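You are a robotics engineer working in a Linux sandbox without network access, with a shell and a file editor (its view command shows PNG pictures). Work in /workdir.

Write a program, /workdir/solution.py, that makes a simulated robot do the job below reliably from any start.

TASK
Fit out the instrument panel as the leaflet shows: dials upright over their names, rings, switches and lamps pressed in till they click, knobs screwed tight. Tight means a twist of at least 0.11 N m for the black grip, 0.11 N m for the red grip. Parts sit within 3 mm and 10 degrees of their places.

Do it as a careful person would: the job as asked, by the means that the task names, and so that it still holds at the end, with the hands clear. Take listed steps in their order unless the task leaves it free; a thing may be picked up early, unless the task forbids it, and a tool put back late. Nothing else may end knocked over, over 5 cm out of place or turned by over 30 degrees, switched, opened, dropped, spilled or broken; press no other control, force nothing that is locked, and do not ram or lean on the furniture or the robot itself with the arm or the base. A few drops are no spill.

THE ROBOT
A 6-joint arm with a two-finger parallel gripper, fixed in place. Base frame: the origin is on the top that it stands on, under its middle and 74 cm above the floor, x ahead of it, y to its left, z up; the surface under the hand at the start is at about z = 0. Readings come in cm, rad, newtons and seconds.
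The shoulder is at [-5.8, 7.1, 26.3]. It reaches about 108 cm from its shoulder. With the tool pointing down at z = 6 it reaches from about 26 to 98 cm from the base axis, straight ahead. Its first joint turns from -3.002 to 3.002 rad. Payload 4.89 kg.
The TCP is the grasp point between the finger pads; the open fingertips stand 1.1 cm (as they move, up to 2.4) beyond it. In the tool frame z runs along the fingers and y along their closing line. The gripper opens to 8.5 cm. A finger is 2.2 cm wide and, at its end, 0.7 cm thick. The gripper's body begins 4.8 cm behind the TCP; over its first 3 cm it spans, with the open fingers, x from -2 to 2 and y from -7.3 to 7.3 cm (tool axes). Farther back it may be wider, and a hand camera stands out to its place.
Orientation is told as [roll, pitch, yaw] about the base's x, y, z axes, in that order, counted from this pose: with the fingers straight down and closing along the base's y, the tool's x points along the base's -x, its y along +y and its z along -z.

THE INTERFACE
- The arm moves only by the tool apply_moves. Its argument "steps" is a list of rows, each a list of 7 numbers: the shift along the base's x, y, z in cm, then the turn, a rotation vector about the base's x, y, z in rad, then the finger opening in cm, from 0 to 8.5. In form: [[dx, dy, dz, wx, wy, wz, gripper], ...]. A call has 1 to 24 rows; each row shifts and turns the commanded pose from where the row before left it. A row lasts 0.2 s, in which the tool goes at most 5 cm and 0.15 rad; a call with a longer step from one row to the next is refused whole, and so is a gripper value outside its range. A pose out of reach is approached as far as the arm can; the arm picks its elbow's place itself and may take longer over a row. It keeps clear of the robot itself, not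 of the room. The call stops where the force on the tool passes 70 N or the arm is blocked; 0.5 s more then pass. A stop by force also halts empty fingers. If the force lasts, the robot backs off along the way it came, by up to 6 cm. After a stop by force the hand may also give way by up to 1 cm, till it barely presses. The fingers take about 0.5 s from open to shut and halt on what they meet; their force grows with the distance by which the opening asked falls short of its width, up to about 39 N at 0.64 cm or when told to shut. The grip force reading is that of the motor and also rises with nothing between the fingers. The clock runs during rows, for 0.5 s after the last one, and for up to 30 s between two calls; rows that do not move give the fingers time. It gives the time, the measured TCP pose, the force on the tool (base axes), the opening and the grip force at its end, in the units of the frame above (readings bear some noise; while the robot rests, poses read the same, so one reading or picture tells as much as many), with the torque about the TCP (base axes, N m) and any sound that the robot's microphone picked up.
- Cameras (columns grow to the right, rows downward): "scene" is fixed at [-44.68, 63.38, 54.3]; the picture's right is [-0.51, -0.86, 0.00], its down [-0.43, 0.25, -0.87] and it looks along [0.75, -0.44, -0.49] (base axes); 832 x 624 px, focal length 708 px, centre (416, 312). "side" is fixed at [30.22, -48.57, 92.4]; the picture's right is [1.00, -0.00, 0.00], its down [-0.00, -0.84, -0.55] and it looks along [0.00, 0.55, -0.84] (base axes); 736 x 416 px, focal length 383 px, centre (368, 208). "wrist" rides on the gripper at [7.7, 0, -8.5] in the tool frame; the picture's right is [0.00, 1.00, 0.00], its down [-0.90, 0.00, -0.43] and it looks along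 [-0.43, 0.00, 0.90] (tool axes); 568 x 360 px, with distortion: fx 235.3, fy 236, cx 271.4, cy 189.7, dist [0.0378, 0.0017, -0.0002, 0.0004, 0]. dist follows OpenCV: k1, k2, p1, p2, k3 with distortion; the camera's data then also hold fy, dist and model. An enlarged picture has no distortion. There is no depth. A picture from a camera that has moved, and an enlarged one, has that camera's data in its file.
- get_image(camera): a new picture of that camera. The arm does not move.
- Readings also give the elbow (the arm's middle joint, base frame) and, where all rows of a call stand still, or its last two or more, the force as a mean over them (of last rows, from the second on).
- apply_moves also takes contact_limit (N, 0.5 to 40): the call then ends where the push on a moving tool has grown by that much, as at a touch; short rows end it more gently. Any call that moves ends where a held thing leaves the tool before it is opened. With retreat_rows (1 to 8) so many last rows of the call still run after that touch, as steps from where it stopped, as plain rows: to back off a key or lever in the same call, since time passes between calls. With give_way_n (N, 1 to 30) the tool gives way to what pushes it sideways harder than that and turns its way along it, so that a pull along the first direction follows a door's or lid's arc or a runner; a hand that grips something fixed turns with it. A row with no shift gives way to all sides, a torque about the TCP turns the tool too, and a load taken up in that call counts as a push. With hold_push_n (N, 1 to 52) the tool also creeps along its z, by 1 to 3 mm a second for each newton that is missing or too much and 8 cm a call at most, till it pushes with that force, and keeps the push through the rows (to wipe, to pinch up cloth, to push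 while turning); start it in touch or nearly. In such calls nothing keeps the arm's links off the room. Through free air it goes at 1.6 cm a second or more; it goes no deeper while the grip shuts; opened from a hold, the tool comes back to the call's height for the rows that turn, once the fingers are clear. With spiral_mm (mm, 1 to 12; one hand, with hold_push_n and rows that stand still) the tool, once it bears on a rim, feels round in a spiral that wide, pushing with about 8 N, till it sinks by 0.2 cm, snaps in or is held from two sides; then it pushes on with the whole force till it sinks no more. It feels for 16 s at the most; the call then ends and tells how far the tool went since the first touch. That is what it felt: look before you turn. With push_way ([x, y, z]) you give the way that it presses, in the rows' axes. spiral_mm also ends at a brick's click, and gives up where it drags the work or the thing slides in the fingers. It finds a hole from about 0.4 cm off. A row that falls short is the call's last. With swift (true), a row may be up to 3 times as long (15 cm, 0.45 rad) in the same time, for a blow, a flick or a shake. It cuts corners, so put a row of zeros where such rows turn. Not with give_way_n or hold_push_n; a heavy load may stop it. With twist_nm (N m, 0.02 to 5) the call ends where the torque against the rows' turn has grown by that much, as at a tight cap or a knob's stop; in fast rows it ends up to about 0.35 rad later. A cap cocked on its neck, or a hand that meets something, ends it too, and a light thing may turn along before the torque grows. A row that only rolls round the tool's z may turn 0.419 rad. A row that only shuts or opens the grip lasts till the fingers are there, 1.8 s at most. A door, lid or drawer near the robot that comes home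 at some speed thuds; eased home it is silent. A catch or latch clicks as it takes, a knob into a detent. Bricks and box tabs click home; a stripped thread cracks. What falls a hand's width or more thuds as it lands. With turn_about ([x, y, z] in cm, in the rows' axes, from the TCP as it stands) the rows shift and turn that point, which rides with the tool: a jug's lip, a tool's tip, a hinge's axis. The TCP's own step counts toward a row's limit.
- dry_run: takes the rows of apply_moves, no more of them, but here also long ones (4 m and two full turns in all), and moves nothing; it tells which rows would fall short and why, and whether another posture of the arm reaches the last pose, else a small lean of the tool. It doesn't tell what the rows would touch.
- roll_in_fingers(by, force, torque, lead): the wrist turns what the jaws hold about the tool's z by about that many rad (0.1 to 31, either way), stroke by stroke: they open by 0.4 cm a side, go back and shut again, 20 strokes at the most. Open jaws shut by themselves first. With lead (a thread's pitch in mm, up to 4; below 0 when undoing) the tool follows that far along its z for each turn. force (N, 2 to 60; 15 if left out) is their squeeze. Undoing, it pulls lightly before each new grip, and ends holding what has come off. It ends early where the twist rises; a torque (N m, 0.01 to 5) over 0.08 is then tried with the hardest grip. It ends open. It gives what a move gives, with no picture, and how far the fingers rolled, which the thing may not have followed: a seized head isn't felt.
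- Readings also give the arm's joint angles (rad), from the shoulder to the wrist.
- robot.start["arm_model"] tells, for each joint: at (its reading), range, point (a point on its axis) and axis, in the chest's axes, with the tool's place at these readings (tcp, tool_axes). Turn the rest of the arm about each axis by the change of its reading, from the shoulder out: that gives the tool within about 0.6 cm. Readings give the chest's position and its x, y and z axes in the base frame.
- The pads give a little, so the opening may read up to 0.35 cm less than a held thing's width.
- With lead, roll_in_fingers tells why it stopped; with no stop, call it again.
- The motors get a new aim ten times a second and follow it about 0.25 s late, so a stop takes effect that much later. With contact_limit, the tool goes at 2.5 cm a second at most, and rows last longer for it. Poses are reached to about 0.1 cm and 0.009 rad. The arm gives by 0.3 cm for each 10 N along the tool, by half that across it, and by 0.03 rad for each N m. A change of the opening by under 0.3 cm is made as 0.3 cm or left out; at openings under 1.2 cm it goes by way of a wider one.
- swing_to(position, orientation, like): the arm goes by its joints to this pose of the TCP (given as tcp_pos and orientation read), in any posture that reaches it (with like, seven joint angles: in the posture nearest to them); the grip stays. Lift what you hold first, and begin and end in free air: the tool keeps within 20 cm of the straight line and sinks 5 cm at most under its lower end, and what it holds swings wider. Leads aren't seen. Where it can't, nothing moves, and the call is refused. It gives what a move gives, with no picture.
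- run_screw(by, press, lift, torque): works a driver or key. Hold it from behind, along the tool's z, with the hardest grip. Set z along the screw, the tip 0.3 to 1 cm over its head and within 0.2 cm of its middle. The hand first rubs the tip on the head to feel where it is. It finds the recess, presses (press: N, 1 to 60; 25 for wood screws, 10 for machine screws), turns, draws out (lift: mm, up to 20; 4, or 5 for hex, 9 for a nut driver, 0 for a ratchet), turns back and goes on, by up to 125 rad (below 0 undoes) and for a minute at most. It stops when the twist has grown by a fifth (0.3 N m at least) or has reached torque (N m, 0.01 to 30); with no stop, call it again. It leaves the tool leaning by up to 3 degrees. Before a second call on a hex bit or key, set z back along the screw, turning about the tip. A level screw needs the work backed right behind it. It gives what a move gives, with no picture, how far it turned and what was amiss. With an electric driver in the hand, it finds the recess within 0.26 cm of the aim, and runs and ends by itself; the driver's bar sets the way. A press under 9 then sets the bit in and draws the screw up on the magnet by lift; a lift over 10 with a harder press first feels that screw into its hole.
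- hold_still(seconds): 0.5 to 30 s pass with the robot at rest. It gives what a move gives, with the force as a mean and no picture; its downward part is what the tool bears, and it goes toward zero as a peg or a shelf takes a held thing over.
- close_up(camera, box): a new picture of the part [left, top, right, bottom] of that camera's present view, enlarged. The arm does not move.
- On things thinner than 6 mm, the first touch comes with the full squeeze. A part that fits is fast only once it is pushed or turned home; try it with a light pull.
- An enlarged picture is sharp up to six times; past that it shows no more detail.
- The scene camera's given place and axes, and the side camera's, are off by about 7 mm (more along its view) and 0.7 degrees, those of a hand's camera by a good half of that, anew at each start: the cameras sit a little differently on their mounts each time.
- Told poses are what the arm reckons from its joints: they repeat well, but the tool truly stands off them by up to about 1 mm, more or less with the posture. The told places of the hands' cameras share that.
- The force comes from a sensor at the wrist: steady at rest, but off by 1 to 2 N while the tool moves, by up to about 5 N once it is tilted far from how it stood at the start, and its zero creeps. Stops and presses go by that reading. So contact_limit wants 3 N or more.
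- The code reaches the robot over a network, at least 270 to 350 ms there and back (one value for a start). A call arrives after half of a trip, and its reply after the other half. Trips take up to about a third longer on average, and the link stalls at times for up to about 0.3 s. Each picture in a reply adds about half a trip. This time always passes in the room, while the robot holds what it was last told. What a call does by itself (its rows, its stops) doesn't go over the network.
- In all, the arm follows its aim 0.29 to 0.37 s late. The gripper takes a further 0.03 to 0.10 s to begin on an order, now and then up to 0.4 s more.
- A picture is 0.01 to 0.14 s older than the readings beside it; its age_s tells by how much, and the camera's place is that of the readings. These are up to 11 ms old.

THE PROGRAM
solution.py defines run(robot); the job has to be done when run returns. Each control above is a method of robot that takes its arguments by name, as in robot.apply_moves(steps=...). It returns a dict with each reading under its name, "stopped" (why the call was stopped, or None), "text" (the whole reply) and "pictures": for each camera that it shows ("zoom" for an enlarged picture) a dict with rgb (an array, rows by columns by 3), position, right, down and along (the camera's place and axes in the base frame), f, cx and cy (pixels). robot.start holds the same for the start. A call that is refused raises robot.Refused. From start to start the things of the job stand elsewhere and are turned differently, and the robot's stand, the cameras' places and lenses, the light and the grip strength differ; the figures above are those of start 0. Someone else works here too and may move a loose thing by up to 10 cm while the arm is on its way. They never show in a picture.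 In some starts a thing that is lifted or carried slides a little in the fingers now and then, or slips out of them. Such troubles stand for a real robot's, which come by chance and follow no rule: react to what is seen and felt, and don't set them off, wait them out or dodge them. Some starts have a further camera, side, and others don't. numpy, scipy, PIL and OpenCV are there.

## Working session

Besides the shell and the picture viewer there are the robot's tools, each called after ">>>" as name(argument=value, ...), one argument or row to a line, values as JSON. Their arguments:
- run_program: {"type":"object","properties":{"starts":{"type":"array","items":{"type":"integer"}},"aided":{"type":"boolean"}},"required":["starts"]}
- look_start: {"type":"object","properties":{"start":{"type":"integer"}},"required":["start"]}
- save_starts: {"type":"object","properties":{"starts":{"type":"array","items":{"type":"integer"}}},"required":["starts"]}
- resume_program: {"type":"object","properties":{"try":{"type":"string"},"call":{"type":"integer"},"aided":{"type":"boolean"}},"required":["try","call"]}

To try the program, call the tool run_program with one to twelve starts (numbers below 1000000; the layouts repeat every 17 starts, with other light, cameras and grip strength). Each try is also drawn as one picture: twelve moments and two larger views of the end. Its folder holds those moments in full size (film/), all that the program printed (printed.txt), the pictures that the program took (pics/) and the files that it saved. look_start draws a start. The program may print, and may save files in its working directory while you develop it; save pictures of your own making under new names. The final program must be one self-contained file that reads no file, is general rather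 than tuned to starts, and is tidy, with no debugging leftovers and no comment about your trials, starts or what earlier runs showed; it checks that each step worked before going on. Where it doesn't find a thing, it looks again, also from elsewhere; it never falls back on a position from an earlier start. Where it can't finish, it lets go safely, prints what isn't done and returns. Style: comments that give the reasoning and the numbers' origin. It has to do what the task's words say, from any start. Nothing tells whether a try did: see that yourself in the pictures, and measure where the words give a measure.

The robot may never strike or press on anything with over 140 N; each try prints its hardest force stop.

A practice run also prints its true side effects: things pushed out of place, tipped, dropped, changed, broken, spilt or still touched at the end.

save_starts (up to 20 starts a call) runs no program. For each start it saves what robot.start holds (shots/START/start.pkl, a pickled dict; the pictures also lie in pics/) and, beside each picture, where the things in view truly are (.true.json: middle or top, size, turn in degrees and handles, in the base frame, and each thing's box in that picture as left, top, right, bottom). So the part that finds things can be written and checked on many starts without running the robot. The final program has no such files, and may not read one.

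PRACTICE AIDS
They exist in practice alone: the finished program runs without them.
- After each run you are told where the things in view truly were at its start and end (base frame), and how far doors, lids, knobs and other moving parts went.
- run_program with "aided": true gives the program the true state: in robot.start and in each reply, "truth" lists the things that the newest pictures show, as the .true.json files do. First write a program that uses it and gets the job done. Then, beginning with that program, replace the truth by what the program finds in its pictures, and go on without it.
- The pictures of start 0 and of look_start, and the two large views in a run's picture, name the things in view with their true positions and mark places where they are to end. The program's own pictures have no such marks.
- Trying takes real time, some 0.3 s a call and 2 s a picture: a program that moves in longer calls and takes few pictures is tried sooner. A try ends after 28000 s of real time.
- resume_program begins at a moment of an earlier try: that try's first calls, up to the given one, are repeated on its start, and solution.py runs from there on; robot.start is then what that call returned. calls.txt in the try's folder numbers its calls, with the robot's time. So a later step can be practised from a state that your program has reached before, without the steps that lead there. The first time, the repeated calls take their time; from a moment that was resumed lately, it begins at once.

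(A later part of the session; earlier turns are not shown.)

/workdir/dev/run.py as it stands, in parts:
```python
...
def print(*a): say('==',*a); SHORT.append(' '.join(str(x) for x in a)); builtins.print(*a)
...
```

>>> run_program(
  starts=[8000,8001,8002,8003,8004,8005,8006,8007,8008,8009],
)

```text
start 8000: the program ran to its end; ended at 1373 s after 596 calls; force stops 0; side effects: none; picture: runs/036_start8000/film.png
truly, at the start (base frame, cm): fuel gauge middle [34.6, 73.5, 1.7], turned -68.0 degrees; speed gauge middle [26.7, 75.4, 1.7], turned -93.0 degrees; horizon gauge middle [33.2, 83.2, 1.7], turned -96.0 degrees; altitude gauge middle [26.3, 91.8, 1.7], turned -61.0 degrees; engine gauge middle [15.1, 80.9, 1.7], turned -136.0 degrees; starter key middle [43.5, 18.0, 2.6], turned -90.0 degrees; bezel ring middle [17.9, 25.6, 0.8], turned -111.0 degrees; bezel ring middle [19.8, 15.7, 0.8], turned -109.0 degrees; bezel ring middle [34.4, 5.8, 0.8], turned -91.0 degrees; bezel ring middle [31.8, 24.0, 0.8], turned -63.0 degrees; bezel ring middle [35.6, 14.6, 0.8], turned -86.0 degrees; toggle middle [43.5, 86.5, 2.6], turned -90.0 degrees; toggle middle [43.5, 82.0, 2.6], turned -90.0 degrees; toggle middle [43.5, 77.5, 2.6], turned -90.0 degrees; red lens middle [43.5, 13.5, 2.4], turned -90.0 degrees; green lens middle [43.5, 22.5, 2.4], turned -90.0 degrees
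truly, at the end (base frame, cm): fuel gauge middle [33.7, 63.7, 3.5], turned -89.0 degrees; speed gauge middle [39.5, 57.8, 3.5], turned -90.0 degrees; horizon gauge middle [40.8, 50.0, 3.5], turned -90.0 degrees; altitude gauge middle [39.5, 42.2, 3.5], turned -90.0 degrees; engine gauge middle [33.7, 36.3, 3.5], turned -90.0 degrees; starter key middle [33.4, 50.1, 4.9], turned -90.0 degrees; bezel ring middle [39.5, 42.2, 4.8], turned -81.0 degrees; bezel ring middle [33.7, 36.3, 4.8], turned -124.0 degrees; bezel ring middle [40.7, 50.0, 4.8], turned -76.0 degrees; bezel ring middle [33.7, 63.7, 4.8], turned 26.0 degrees; bezel ring middle [39.5, 57.8, 4.8], turned -25.0 degrees; toggle middle [28.5, 45.5, 4.5], turned -90.0 degrees; toggle middle [28.5, 50.0, 4.5], turned -90.0 degrees; toggle middle [28.5, 54.5, 4.5], turned -90.0 degrees; red lens middle [33.5, 54.5, 4.3], turned -15.0 degrees; green lens middle [33.5, 45.5, 4.3], turned -45.0 degrees
The panel is fitted out.

start 8001: the program ran to its end; ended at 1349 s after 619 calls; force stops 0; side effects: none; picture: runs/036_start8001/film.png
truly, at the start (base frame, cm): fuel gauge middle [34.7, 72.8, 1.7], turned -50.0 degrees; speed gauge middle [16.9, 64.7, 1.7], turned -116.0 degrees; horizon gauge middle [36.5, 80.2, 1.7], turned -93.0 degrees; altitude gauge middle [21.8, 95.1, 1.7], turned -29.0 degrees; engine gauge middle [18.7, 78.0, 1.7], turned -92.0 degrees; starter key middle [43.5, 18.0, 2.6], turned -90.0 degrees; bezel ring middle [15.7, 32.9, 0.8], turned -57.0 degrees; bezel ring middle [25.1, 21.5, 0.8], turned -60.0 degrees; bezel ring middle [35.3, 3.1, 0.8], turned -85.0 degrees; bezel ring middle [45.1, 33.6, 0.8], turned -117.0 degrees; bezel ring middle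 [37.6, 24.4, 0.8], turned -83.0 degrees; toggle middle [43.5, 86.5, 2.6], turned -90.0 degrees; toggle middle [43.5, 82.0, 2.6], turned -90.0 degrees; toggle middle [43.5, 77.5, 2.6], turned -90.0 degrees; red lens middle [43.5, 13.5, 2.4], turned -90.0 degrees; green lens middle [43.5, 22.5, 2.4], turned -90.0 degrees
truly, at the end (base frame, cm): fuel gauge middle [33.7, 63.7, 3.5], turned -90.0 degrees; speed gauge middle [39.6, 57.8, 3.5], turned -90.0 degrees; horizon gauge middle [40.7, 49.9, 3.5], turned -90.0 degrees; altitude gauge middle [39.5, 42.2, 3.5], turned -90.0 degrees; engine gauge middle [33.7, 36.3, 3.5], turned -90.0 degrees; starter key middle [33.6, 50.1, 4.9], turned -90.0 degrees; bezel ring middle [40.7, 50.0, 4.8], turned -102.0 degrees; bezel ring middle [33.7, 36.3, 4.8], turned -45.0 degrees; bezel ring middle [39.5, 42.2, 4.8], turned -55.0 degrees; bezel ring middle [33.7, 63.7, 4.8], turned -57.0 degrees; bezel ring middle [39.5, 57.8, 4.8], turned -67.0 degrees; toggle middle [28.5, 45.5, 4.5], turned -90.0 degrees; toggle middle [28.5, 50.0, 4.5], turned -90.0 degrees; toggle middle [28.5, 54.5, 4.5], turned -90.0 degrees; red lens middle [33.5, 54.5, 4.3], turned -15.0 degrees; green lens middle [33.5, 45.5, 4.3], turned -45.0 degrees
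The panel is fitted out.

start 8002: the program ran to its end; ended at 1518 s after 631 calls; force stops 0; side effects: none; picture: runs/036_start8002/film.png
truly, at the start (base frame, cm): fuel gauge middle [18.5, 35.4, 1.7], turned -34.0 degrees; speed gauge middle [8.4, 19.0, 1.7], turned -65.0 degrees; horizon gauge middle [10.8, 29.7, 1.7], turned -53.0 degrees; altitude gauge middle [-12.7, 32.2, 1.7], turned 3.0 degrees; engine gauge middle [6.6, 44.2, 1.7], turned -36.0 degrees; starter key middle [60.5, 1.0, 2.6], turned -45.0 degrees; bezel ring middle [38.9, -13.5, 0.8], turned -43.0 degrees; bezel ring middle [48.6, -11.7, 0.8], turned -48.0 degrees; bezel ring middle [63.5, -16.8, 0.8], turned -48.0 degrees; bezel ring middle [48.6, 5.8, 0.8], turned -54.0 degrees; bezel ring middle [54.0, -3.5, 0.8], turned -12.0 degrees; toggle middle [12.0, 49.5, 2.6], turned -45.0 degrees; toggle middle [15.2, 46.3, 2.6], turned -45.0 degrees; toggle middle [18.4, 43.1, 2.6], turned -45.0 degrees; red lens middle [63.6, -2.1, 2.4], turned -45.0 degrees; green lens middle [57.3, 4.2, 2.4], turned -45.0 degrees
truly, at the end (base frame, cm): fuel gauge middle [21.2, 26.4, 3.5], turned -46.0 degrees; speed gauge middle [29.5, 26.4, 3.5], turned -45.0 degrees; horizon gauge middle [35.8, 21.7, 3.5], turned -45.0 degrees; altitude gauge middle [40.5, 15.3, 3.5], turned -45.0 degrees; engine gauge middle [40.6, 7.1, 3.5], turned -45.0 degrees; starter key middle [30.7, 16.6, 4.9], turned -45.0 degrees; bezel ring middle [40.6, 7.1, 4.8], turned 16.0 degrees; bezel ring middle [21.2, 26.4, 4.8], turned -4.0 degrees; bezel ring middle [40.5, 15.3, 4.8], turned -49.0 degrees; bezel ring middle [35.9, 21.7, 4.8], turned -39.0 degrees; bezel ring middle [29.5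, 26.4, 4.8], turned 2.0 degrees; toggle middle [27.2, 13.1, 4.5], turned -45.0 degrees; toggle middle [30.4, 9.9, 4.5], turned -45.0 degrees; toggle middle [24.0, 16.3, 4.5], turned -45.0 degrees; red lens middle [27.6, 19.8, 4.3], turned 0.0 degrees; green lens middle [33.9, 13.4, 4.3], turned -60.0 degrees
The panel is fitted out.

start 8003: the program ran to its end; ended at 1525 s after 664 calls; force stops 0; side effects: none; picture: runs/036_start8003/film.png
truly, at the start (base frame, cm): fuel gauge middle [33.8, 35.0, 1.7], turned -76.0 degrees; speed gauge middle [12.4, 32.3, 1.7], turned -88.0 degrees; horizon gauge middle [34.0, 46.1, 1.7], turned -85.0 degrees; altitude gauge middle [27.3, 53.5, 1.7], turned -26.0 degrees; engine gauge middle [20.3, 41.6, 1.7], turned -82.0 degrees; starter key middle [43.5, -22.0, 2.6], turned -90.0 degrees; bezel ring middle [17.2, -5.2, 0.8], turned -90.0 degrees; bezel ring middle [22.8, -14.2, 0.8], turned -70.0 degrees; bezel ring middle [19.4, -34.1, 0.8], turned -101.0 degrees; bezel ring middle [39.1, -9.9, 0.8], turned -62.0 degrees; bezel ring middle [29.2, -26.5, 0.8], turned -66.0 degrees; toggle middle [43.5, 46.5, 2.6], turned -90.0 degrees; toggle middle [43.5, 42.0, 2.6], turned -90.0 degrees; toggle middle [43.5, 37.5, 2.6], turned -90.0 degrees; red lens middle [43.5, -26.5, 2.4], turned -90.0 degrees; green lens middle [43.5, -17.5, 2.4], turned -90.0 degrees
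truly, at the end (base frame, cm): fuel gauge middle [33.8, 23.7, 3.5], turned -90.0 degrees; speed gauge middle [39.6, 17.7, 3.5], turned -90.0 degrees; horizon gauge middle [40.7, 10.0, 3.5], turned -90.0 degrees; altitude gauge middle [39.6, 2.2, 3.5], turned -90.0 degrees; engine gauge middle [33.6, -3.7, 3.5], turned -90.0 degrees; starter key middle [33.5, 9.9, 4.9], turned -90.0 degrees; bezel ring middle [33.7, -3.7, 4.8], turned -45.0 degrees; bezel ring middle [40.7, 10.0, 4.8], turned 50.0 degrees; bezel ring middle [39.5, 2.2, 4.8], turned -101.0 degrees; bezel ring middle [39.5, 17.8, 4.8], turned -62.0 degrees; bezel ring middle [33.7, 23.7, 4.8], turned 69.0 degrees; toggle middle [28.5, 14.5, 4.5], turned -90.0 degrees; toggle middle [28.5, 10.0, 4.5], turned -90.0 degrees; toggle middle [28.5, 5.5, 4.5], turned -90.0 degrees; red lens middle [33.5, 14.5, 4.3], turned 15.0 degrees; green lens middle [33.5, 5.5, 4.3], turned -60.0 degrees
The panel is fitted out.

start 8004: the program ran to its end; ended at 1411 s after 632 calls; force stops 0; side effects: none; picture: runs/036_start8004/film.png
truly, at the start (base frame, cm): fuel gauge middle [36.1, 49.9, 1.7], turned -67.0 degrees; speed gauge middle [14.2, 52.0, 1.7], turned -120.0 degrees; horizon gauge middle [22.2, 54.3, 1.7], turned -106.0 degrees; altitude gauge middle [35.5, 64.8, 1.7], turned -50.0 degrees; engine gauge middle [26.6, 63.5, 1.7], turned -123.0 degrees; starter key middle [43.5, -2.0, 2.6], turned -90.0 degrees; bezel ring middle [22.7, 8.0, 0.8], turned -71.0 degrees; bezel ring middle [17.4, -5.6, 0.8], turned -81.0 degrees; bezel ring middle [33.3, -18.1, 0.8], turned -91.0 degrees; bezel ring middle [36.7, 5.3, 0.8], turned -87.0 degrees; bezel ring middle [27.4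, -5.0, 0.8], turned -81.0 degrees; toggle middle [43.5, 66.5, 2.6], turned -90.0 degrees; toggle middle [43.5, 62.0, 2.6], turned -90.0 degrees; toggle middle [43.5, 57.5, 2.6], turned -90.0 degrees; red lens middle [43.5, -6.5, 2.4], turned -90.0 degrees; green lens middle [43.5, 2.5, 2.4], turned -90.0 degrees
truly, at the end (base frame, cm): fuel gauge middle [33.7, 43.7, 3.5], turned -90.0 degrees; speed gauge middle [39.6, 37.8, 3.5], turned -90.0 degrees; horizon gauge middle [40.7, 30.0, 3.5], turned -90.0 degrees; altitude gauge middle [39.4, 22.2, 3.5], turned -85.0 degrees; engine gauge middle [33.7, 16.3, 3.5], turned -90.0 degrees; starter key middle [33.6, 30.0, 4.9], turned -90.0 degrees; bezel ring middle [39.5, 22.2, 4.8], turned -12.0 degrees; bezel ring middle [33.7, 16.3, 4.8], turned 10.0 degrees; bezel ring middle [39.5, 37.8, 4.8], turned 29.0 degrees; bezel ring middle [33.7, 43.7, 4.8], turned 18.0 degrees; bezel ring middle [40.7, 30.0, 4.8], turned -51.0 degrees; toggle middle [28.5, 34.5, 4.5], turned -90.0 degrees; toggle middle [28.5, 30.0, 4.5], turned -90.0 degrees; toggle middle [28.5, 25.5, 4.5], turned -90.0 degrees; red lens middle [33.5, 34.5, 4.3], turned -32.0 degrees; green lens middle [33.5, 25.5, 4.3], turned -45.0 degrees
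The panel is fitted out.

start 8005: the program ran to its end; ended at 1660 s after 715 calls; force stops 0; side effects: none; picture: runs/036_start8005/film.png
truly, at the start (base frame, cm): fuel gauge middle [23.7, 36.5, 1.7], turned -29.0 degrees; speed gauge middle [0.2, 20.2, 1.7], turned -108.0 degrees; horizon gauge middle [11.7, 33.3, 1.7], turned -13.0 degrees; altitude gauge middle [-6.1, 27.7, 1.7], turned -2.0 degrees; engine gauge middle [-0.2, 38.7, 1.7], turned -35.0 degrees; starter key middle [60.5, 1.1, 2.6], turned -45.0 degrees; bezel ring middle [33.8, -12.9, 0.8], turned -50.0 degrees; bezel ring middle [45.3, -16.1, 0.8], turned -53.0 degrees; bezel ring middle [56.3, -18.1, 0.8], turned -64.0 degrees; bezel ring middle [47.6, -1.1, 0.8], turned -52.0 degrees; bezel ring middle [53.6, -8.5, 0.8], turned -37.0 degrees; toggle middle [12.0, 49.5, 2.6], turned -45.0 degrees; toggle middle [15.2, 46.3, 2.6], turned -45.0 degrees; toggle middle [18.4, 43.1, 2.6], turned -45.0 degrees; red lens middle [63.6, -2.1, 2.4], turned -45.0 degrees; green lens middle [57.3, 4.2, 2.4], turned -45.0 degrees
truly, at the end (base frame, cm): fuel gauge middle [21.2, 26.5, 3.5], turned -44.0 degrees; speed gauge middle [29.5, 26.4, 3.5], turned -45.0 degrees; horizon gauge middle [35.8, 21.7, 3.5], turned -45.0 degrees; altitude gauge middle [40.5, 15.3, 3.5], turned -45.0 degrees; engine gauge middle [40.6, 7.1, 3.5], turned -45.0 degrees; starter key middle [30.8, 16.7, 4.9], turned -45.0 degrees; bezel ring middle [40.6, 7.1, 4.8], turned -34.0 degrees; bezel ring middle [40.5, 15.3, 4.8], turned 22.0 degrees; bezel ring middle [29.5, 26.4, 4.8], turned 64.0 degrees; bezel ring middle [21.2, 26.4, 4.8], turned 53.0 degrees; bezel ring middle [35.9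, 21.7, 4.8], turned 38.0 degrees; toggle middle [24.0, 16.3, 4.5], turned -45.0 degrees; toggle middle [30.4, 9.9, 4.5], turned -45.0 degrees; toggle middle [27.2, 13.1, 4.5], turned -45.0 degrees; red lens middle [27.6, 19.8, 4.3], turned 0.0 degrees; green lens middle [33.9, 13.4, 4.3], turned -60.0 degrees
The panel is fitted out.

start 8006: the program ran to its end; ended at 1477 s after 638 calls; force stops 0; side effects: none; picture: runs/036_start8006/film.png
truly, at the start (base frame, cm): fuel gauge middle [18.7, 33.8, 1.7], turned -28.0 degrees; speed gauge middle [4.7, 17.3, 1.7], turned -77.0 degrees; horizon gauge middle [7.5, 30.1, 1.7], turned -49.0 degrees; altitude gauge middle [-9.9, 32.6, 1.7], turned -3.0 degrees; engine gauge middle [5.2, 41.8, 1.7], turned -85.0 degrees; starter key middle [60.5, 1.1, 2.6], turned -45.0 degrees; bezel ring middle [32.6, -10.2, 0.8], turned -67.0 degrees; bezel ring middle [43.3, -5.9, 0.8], turned -44.0 degrees; bezel ring middle [49.3, -17.6, 0.8], turned -63.0 degrees; bezel ring middle [51.1, 7.2, 0.8], turned -83.0 degrees; bezel ring middle [57.5, -5.1, 0.8], turned -49.0 degrees; toggle middle [12.0, 49.5, 2.6], turned -45.0 degrees; toggle middle [15.2, 46.3, 2.6], turned -45.0 degrees; toggle middle [18.4, 43.1, 2.6], turned -45.0 degrees; red lens middle [63.6, -2.1, 2.4], turned -45.0 degrees; green lens middle [57.3, 4.2, 2.4], turned -45.0 degrees
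truly, at the end (base frame, cm): fuel gauge middle [21.2, 26.5, 3.5], turned -47.0 degrees; speed gauge middle [29.5, 26.4, 3.5], turned -45.0 degrees; horizon gauge middle [35.9, 21.7, 3.5], turned -45.0 degrees; altitude gauge middle [40.6, 15.4, 3.5], turned -46.0 degrees; engine gauge middle [40.6, 7.1, 3.5], turned -45.0 degrees; starter key middle [30.8, 16.7, 4.9], turned -45.0 degrees; bezel ring middle [40.6, 7.1, 4.8], turned 3.0 degrees; bezel ring middle [21.2, 26.4, 4.8], turned -48.0 degrees; bezel ring middle [40.5, 15.3, 4.8], turned -48.0 degrees; bezel ring middle [29.5, 26.4, 4.8], turned -22.0 degrees; bezel ring middle [35.9, 21.7, 4.8], turned -49.0 degrees; toggle middle [24.0, 16.3, 4.5], turned -45.0 degrees; toggle middle [30.4, 9.9, 4.5], turned -45.0 degrees; toggle middle [27.2, 13.1, 4.5], turned -45.0 degrees; red lens middle [27.6, 19.8, 4.3], turned -45.0 degrees; green lens middle [33.9, 13.4, 4.3], turned -15.0 degrees
The panel is fitted out.

start 8007: the program ran to its end; ended at 1449 s after 611 calls; force stops 0; side effects: none; picture: runs/036_start8007/film.png
truly, at the start (base frame, cm): fuel gauge middle [17.8, 33.2, 1.7], turned -15.0 degrees; speed gauge middle [6.8, 28.2, 1.7], turned -63.0 degrees; horizon gauge middle [7.6, 44.9, 1.7], turned -54.0 degrees; altitude gauge middle [-6.5, 31.5, 1.7], turned 14.0 degrees; engine gauge middle [0.2, 38.3, 1.7], turned -49.0 degrees; starter key middle [60.5, 1.0, 2.6], turned -45.0 degrees; bezel ring middle [29.4, -10.7, 0.8], turned -30.0 degrees; bezel ring middle [46.8, -11.3, 0.8], turned -19.0 degrees; bezel ring middle [52.5, -21.3, 0.8], turned -76.0 degrees; bezel ring middle [47.0, 1.6, 0.8], turned -44.0 degrees; bezel ring middle [54.9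, -5.8, 0.8], turned -30.0 degrees; toggle middle [12.0, 49.5, 2.6], turned -45.0 degrees; toggle middle [15.2, 46.3, 2.6], turned -45.0 degrees; toggle middle [18.4, 43.1, 2.6], turned -45.0 degrees; red lens middle [63.6, -2.1, 2.4], turned -45.0 degrees; green lens middle [57.3, 4.2, 2.4], turned -45.0 degrees
truly, at the end (base frame, cm): fuel gauge middle [21.3, 26.4, 3.5], turned -44.0 degrees; speed gauge middle [29.5, 26.4, 3.5], turned -45.0 degrees; horizon gauge middle [35.9, 21.7, 3.5], turned -45.0 degrees; altitude gauge middle [40.6, 15.4, 3.5], turned -45.0 degrees; engine gauge middle [40.6, 7.0, 3.5], turned -45.0 degrees; starter key middle [30.8, 16.6, 4.9], turned -45.0 degrees; bezel ring middle [40.6, 7.1, 4.8], turned 0.0 degrees; bezel ring middle [35.9, 21.7, 4.8], turned 70.0 degrees; bezel ring middle [40.5, 15.3, 4.8], turned -1.0 degrees; bezel ring middle [21.2, 26.4, 4.8], turned -28.0 degrees; bezel ring middle [29.5, 26.4, 4.8], turned 60.0 degrees; toggle middle [24.0, 16.3, 4.5], turned -45.0 degrees; toggle middle [27.2, 13.1, 4.5], turned -45.0 degrees; toggle middle [30.4, 9.9, 4.5], turned -45.0 degrees; red lens middle [27.6, 19.8, 4.3], turned 0.0 degrees; green lens middle [33.9, 13.4, 4.3], turned 0.0 degrees
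The panel is fitted out.

start 8008: the program ran to its end; ended at 1442 s after 656 calls; force stops 0; side effects: none; picture: runs/036_start8008/film.png
truly, at the start (base frame, cm): fuel gauge middle [39.7, 31.5, 1.7], turned -77.0 degrees; speed gauge middle [18.2, 21.8, 1.7], turned -89.0 degrees; horizon gauge middle [34.3, 42.6, 1.7], turned -80.0 degrees; altitude gauge middle [16.7, 51.8, 1.7], turned -14.0 degrees; engine gauge middle [12.7, 38.9, 1.7], turned -82.0 degrees; starter key middle [43.5, -22.0, 2.6], turned -90.0 degrees; bezel ring middle [19.2, -3.7, 0.8], turned -75.0 degrees; bezel ring middle [22.0, -18.1, 0.8], turned -111.0 degrees; bezel ring middle [13.8, -28.8, 0.8], turned -97.0 degrees; bezel ring middle [35.2, -14.0, 0.8], turned -81.0 degrees; bezel ring middle [26.8, -27.9, 0.8], turned -81.0 degrees; toggle middle [43.5, 46.5, 2.6], turned -90.0 degrees; toggle middle [43.5, 42.0, 2.6], turned -90.0 degrees; toggle middle [43.5, 37.5, 2.6], turned -90.0 degrees; red lens middle [43.5, -26.5, 2.4], turned -90.0 degrees; green lens middle [43.5, -17.5, 2.4], turned -90.0 degrees
truly, at the end (base frame, cm): fuel gauge middle [33.7, 23.7, 3.5], turned -90.0 degrees; speed gauge middle [39.6, 17.8, 3.5], turned -90.0 degrees; horizon gauge middle [40.7, 10.0, 3.5], turned -90.0 degrees; altitude gauge middle [39.5, 2.2, 3.5], turned -90.0 degrees; engine gauge middle [33.8, -3.7, 3.5], turned -90.0 degrees; starter key middle [33.5, 10.0, 4.9], turned -90.0 degrees; bezel ring middle [33.7, -3.7, 4.8], turned -75.0 degrees; bezel ring middle [40.7, 10.0, 4.8], turned -36.0 degrees; bezel ring middle [39.5, 2.2, 4.8], turned -81.0 degrees; bezel ring middle [33.7, 23.7, 4.8], turned 54.0 degrees; bezel ring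 middle [39.5, 17.8, 4.8], turned 83.0 degrees; toggle middle [28.5, 14.5, 4.5], turned -90.0 degrees; toggle middle [28.5, 5.5, 4.5], turned -90.0 degrees; toggle middle [28.5, 10.0, 4.5], turned -90.0 degrees; red lens middle [33.5, 14.5, 4.3], turned 15.0 degrees; green lens middle [33.5, 5.5, 4.3], turned -60.0 degrees
The panel is fitted out.

start 8009: the program ran to its end; ended at 1529 s after 652 calls; force stops 0; side effects: none; picture: runs/036_start8009/film.png
truly, at the start (base frame, cm): fuel gauge middle [25.8, 36.4, 1.7], turned -45.0 degrees; speed gauge middle [16.3, 32.5, 1.7], turned -53.0 degrees; horizon gauge middle [8.9, 28.0, 1.7], turned -22.0 degrees; altitude gauge middle [-7.3, 27.7, 1.7], turned -27.0 degrees; engine gauge middle [6.9, 43.1, 1.7], turned -68.0 degrees; starter key middle [60.5, 1.0, 2.6], turned -45.0 degrees; bezel ring middle [39.3, -7.5, 0.8], turned -44.0 degrees; bezel ring middle [46.8, -10.9, 0.8], turned -50.0 degrees; bezel ring middle [53.8, -16.7, 0.8], turned -38.0 degrees; bezel ring middle [47.4, 4.7, 0.8], turned -54.0 degrees; bezel ring middle [52.6, -4.2, 0.8], turned -18.0 degrees; toggle middle [12.0, 49.5, 2.6], turned -45.0 degrees; toggle middle [15.2, 46.3, 2.6], turned -45.0 degrees; toggle middle [18.4, 43.1, 2.6], turned -45.0 degrees; red lens middle [63.6, -2.1, 2.4], turned -45.0 degrees; green lens middle [57.3, 4.2, 2.4], turned -45.0 degrees
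truly, at the end (base frame, cm): fuel gauge middle [21.2, 26.4, 3.5], turned -45.0 degrees; speed gauge middle [29.5, 26.3, 3.5], turned -45.0 degrees; horizon gauge middle [35.9, 21.7, 3.5], turned -45.0 degrees; altitude gauge middle [40.5, 15.3, 3.5], turned -45.0 degrees; engine gauge middle [40.6, 7.0, 3.5], turned -45.0 degrees; starter key middle [30.8, 16.5, 4.9], turned -45.0 degrees; bezel ring middle [40.6, 7.1, 4.8], turned -14.0 degrees; bezel ring middle [35.9, 21.7, 4.8], turned 41.0 degrees; bezel ring middle [40.5, 15.3, 4.8], turned 7.0 degrees; bezel ring middle [29.5, 26.4, 4.8], turned -54.0 degrees; bezel ring middle [21.2, 26.4, 4.8], turned 12.0 degrees; toggle middle [27.2, 13.1, 4.5], turned -45.0 degrees; toggle middle [30.4, 9.9, 4.5], turned -45.0 degrees; toggle middle [24.0, 16.3, 4.5], turned -45.0 degrees; red lens middle [27.6, 19.8, 4.3], turned -45.0 degrees; green lens middle [33.9, 13.4, 4.3], turned 0.0 degrees
The panel is fitted out.
```

```bash
cd /workdir; cp solution.py bak/solution_036.py; cp -r src bak/src_036; ls runs/036_start8000 runs/036_start8000/film; grep -n "roll_in" runs/036_start8000/calls.txt | head -8 | cut -c1-260; cat runs/036_start8000/printed.txt | head
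```

```text
runs/036_start8000:
calls.txt
film
film.png
pics
printed.txt
solution.py

runs/036_start8000/film:
00_0s.png
01_47s.png
02_90s.png
03_147s.png
04_209s.png
05_288s.png
06_409s.png
07_568s.png
08_743s.png
09_917s.png
10_1109s.png
11_1373s.png
520:520 990.8 s roll_in_fingers
521:521 1053.2 s roll_in_fingers
522:522 1078.1 s roll_in_fingers
565:565 1226.9 s roll_in_fingers
566:566 1289.0 s roll_in_fingers
567:567 1325.5 s roll_in_fingers
The panel is fitted out.
```

```bash
cd /workdir; cat > dev/ends.py <<'EOF'
import sys,glob,cv2,numpy as np
ims=[]
for d in sorted(glob.glob('/workdir/runs/%s_*'%sys.argv[1])):
    im=cv2.imread(d+'/film.png')[600:,640:]
    cv2.putText(im,d.split('start')[-1],(8,24),0,0.8,(255,255,255),2); ims.append(cv2.resize(im,(560,350),interpolation=cv2.INTER_AREA))
while len(ims)%3: ims.append(ims[0]*0)
cv2.imwrite('/workdir/dev/m1.png',np.vstack([np.hstack(ims[i:i+3]) for i in range(0,len(ims),3)]))
EOF
python3 dev/ends.py 036
```

```text
(no output)
```

View /workdir/dev/m1.png

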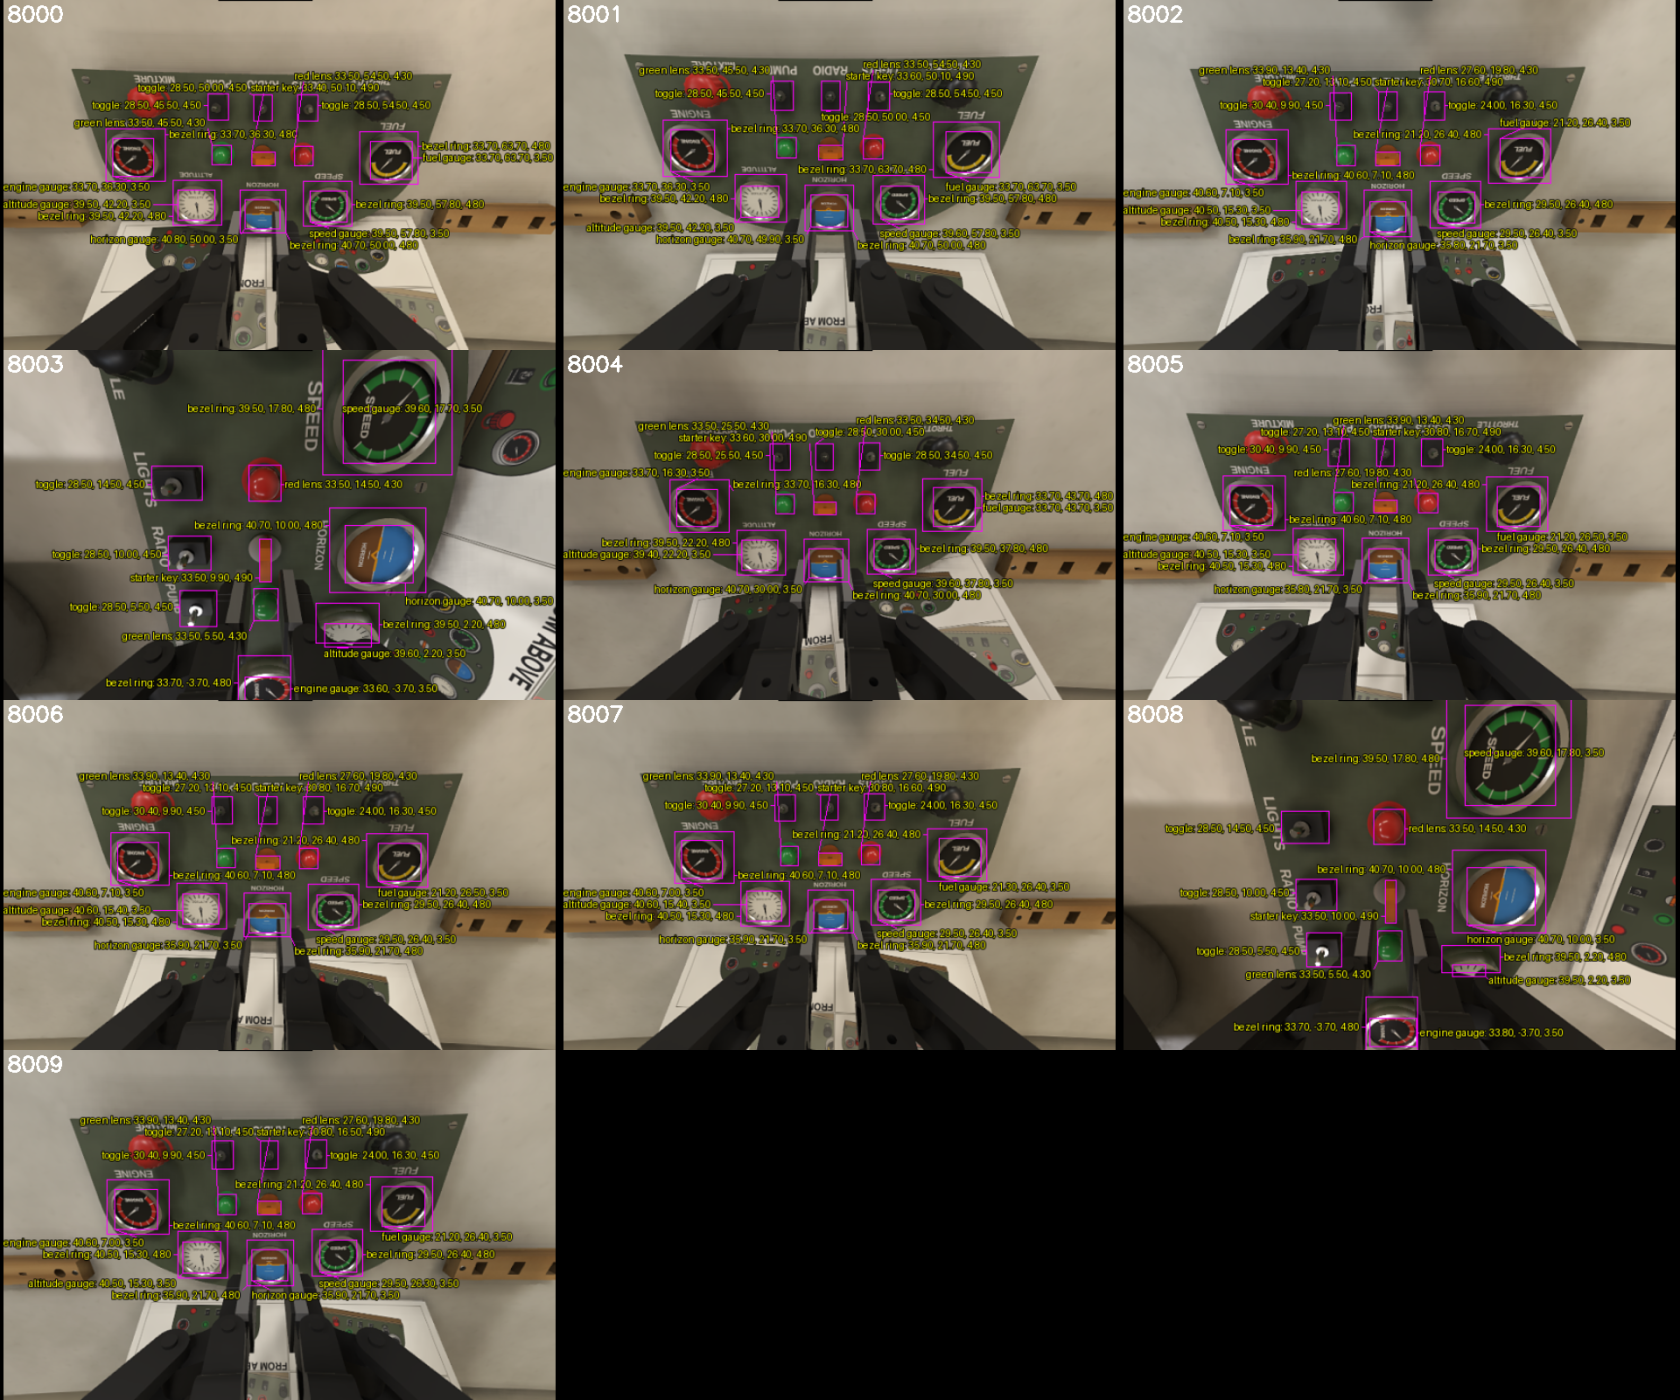

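```bash
cd /workdir; python3 - <<'EOF'
import cv2,glob,numpy as np
ims=[cv2.imread(sorted(glob.glob('runs/036_start%d/film/11_*'%s))[0]) for s in (8003,8008)]
print(ims[0].shape)
cv2.imwrite('dev/m1.png',np.hstack(ims))
EOF
```

```text
(400, 640, 3)
```

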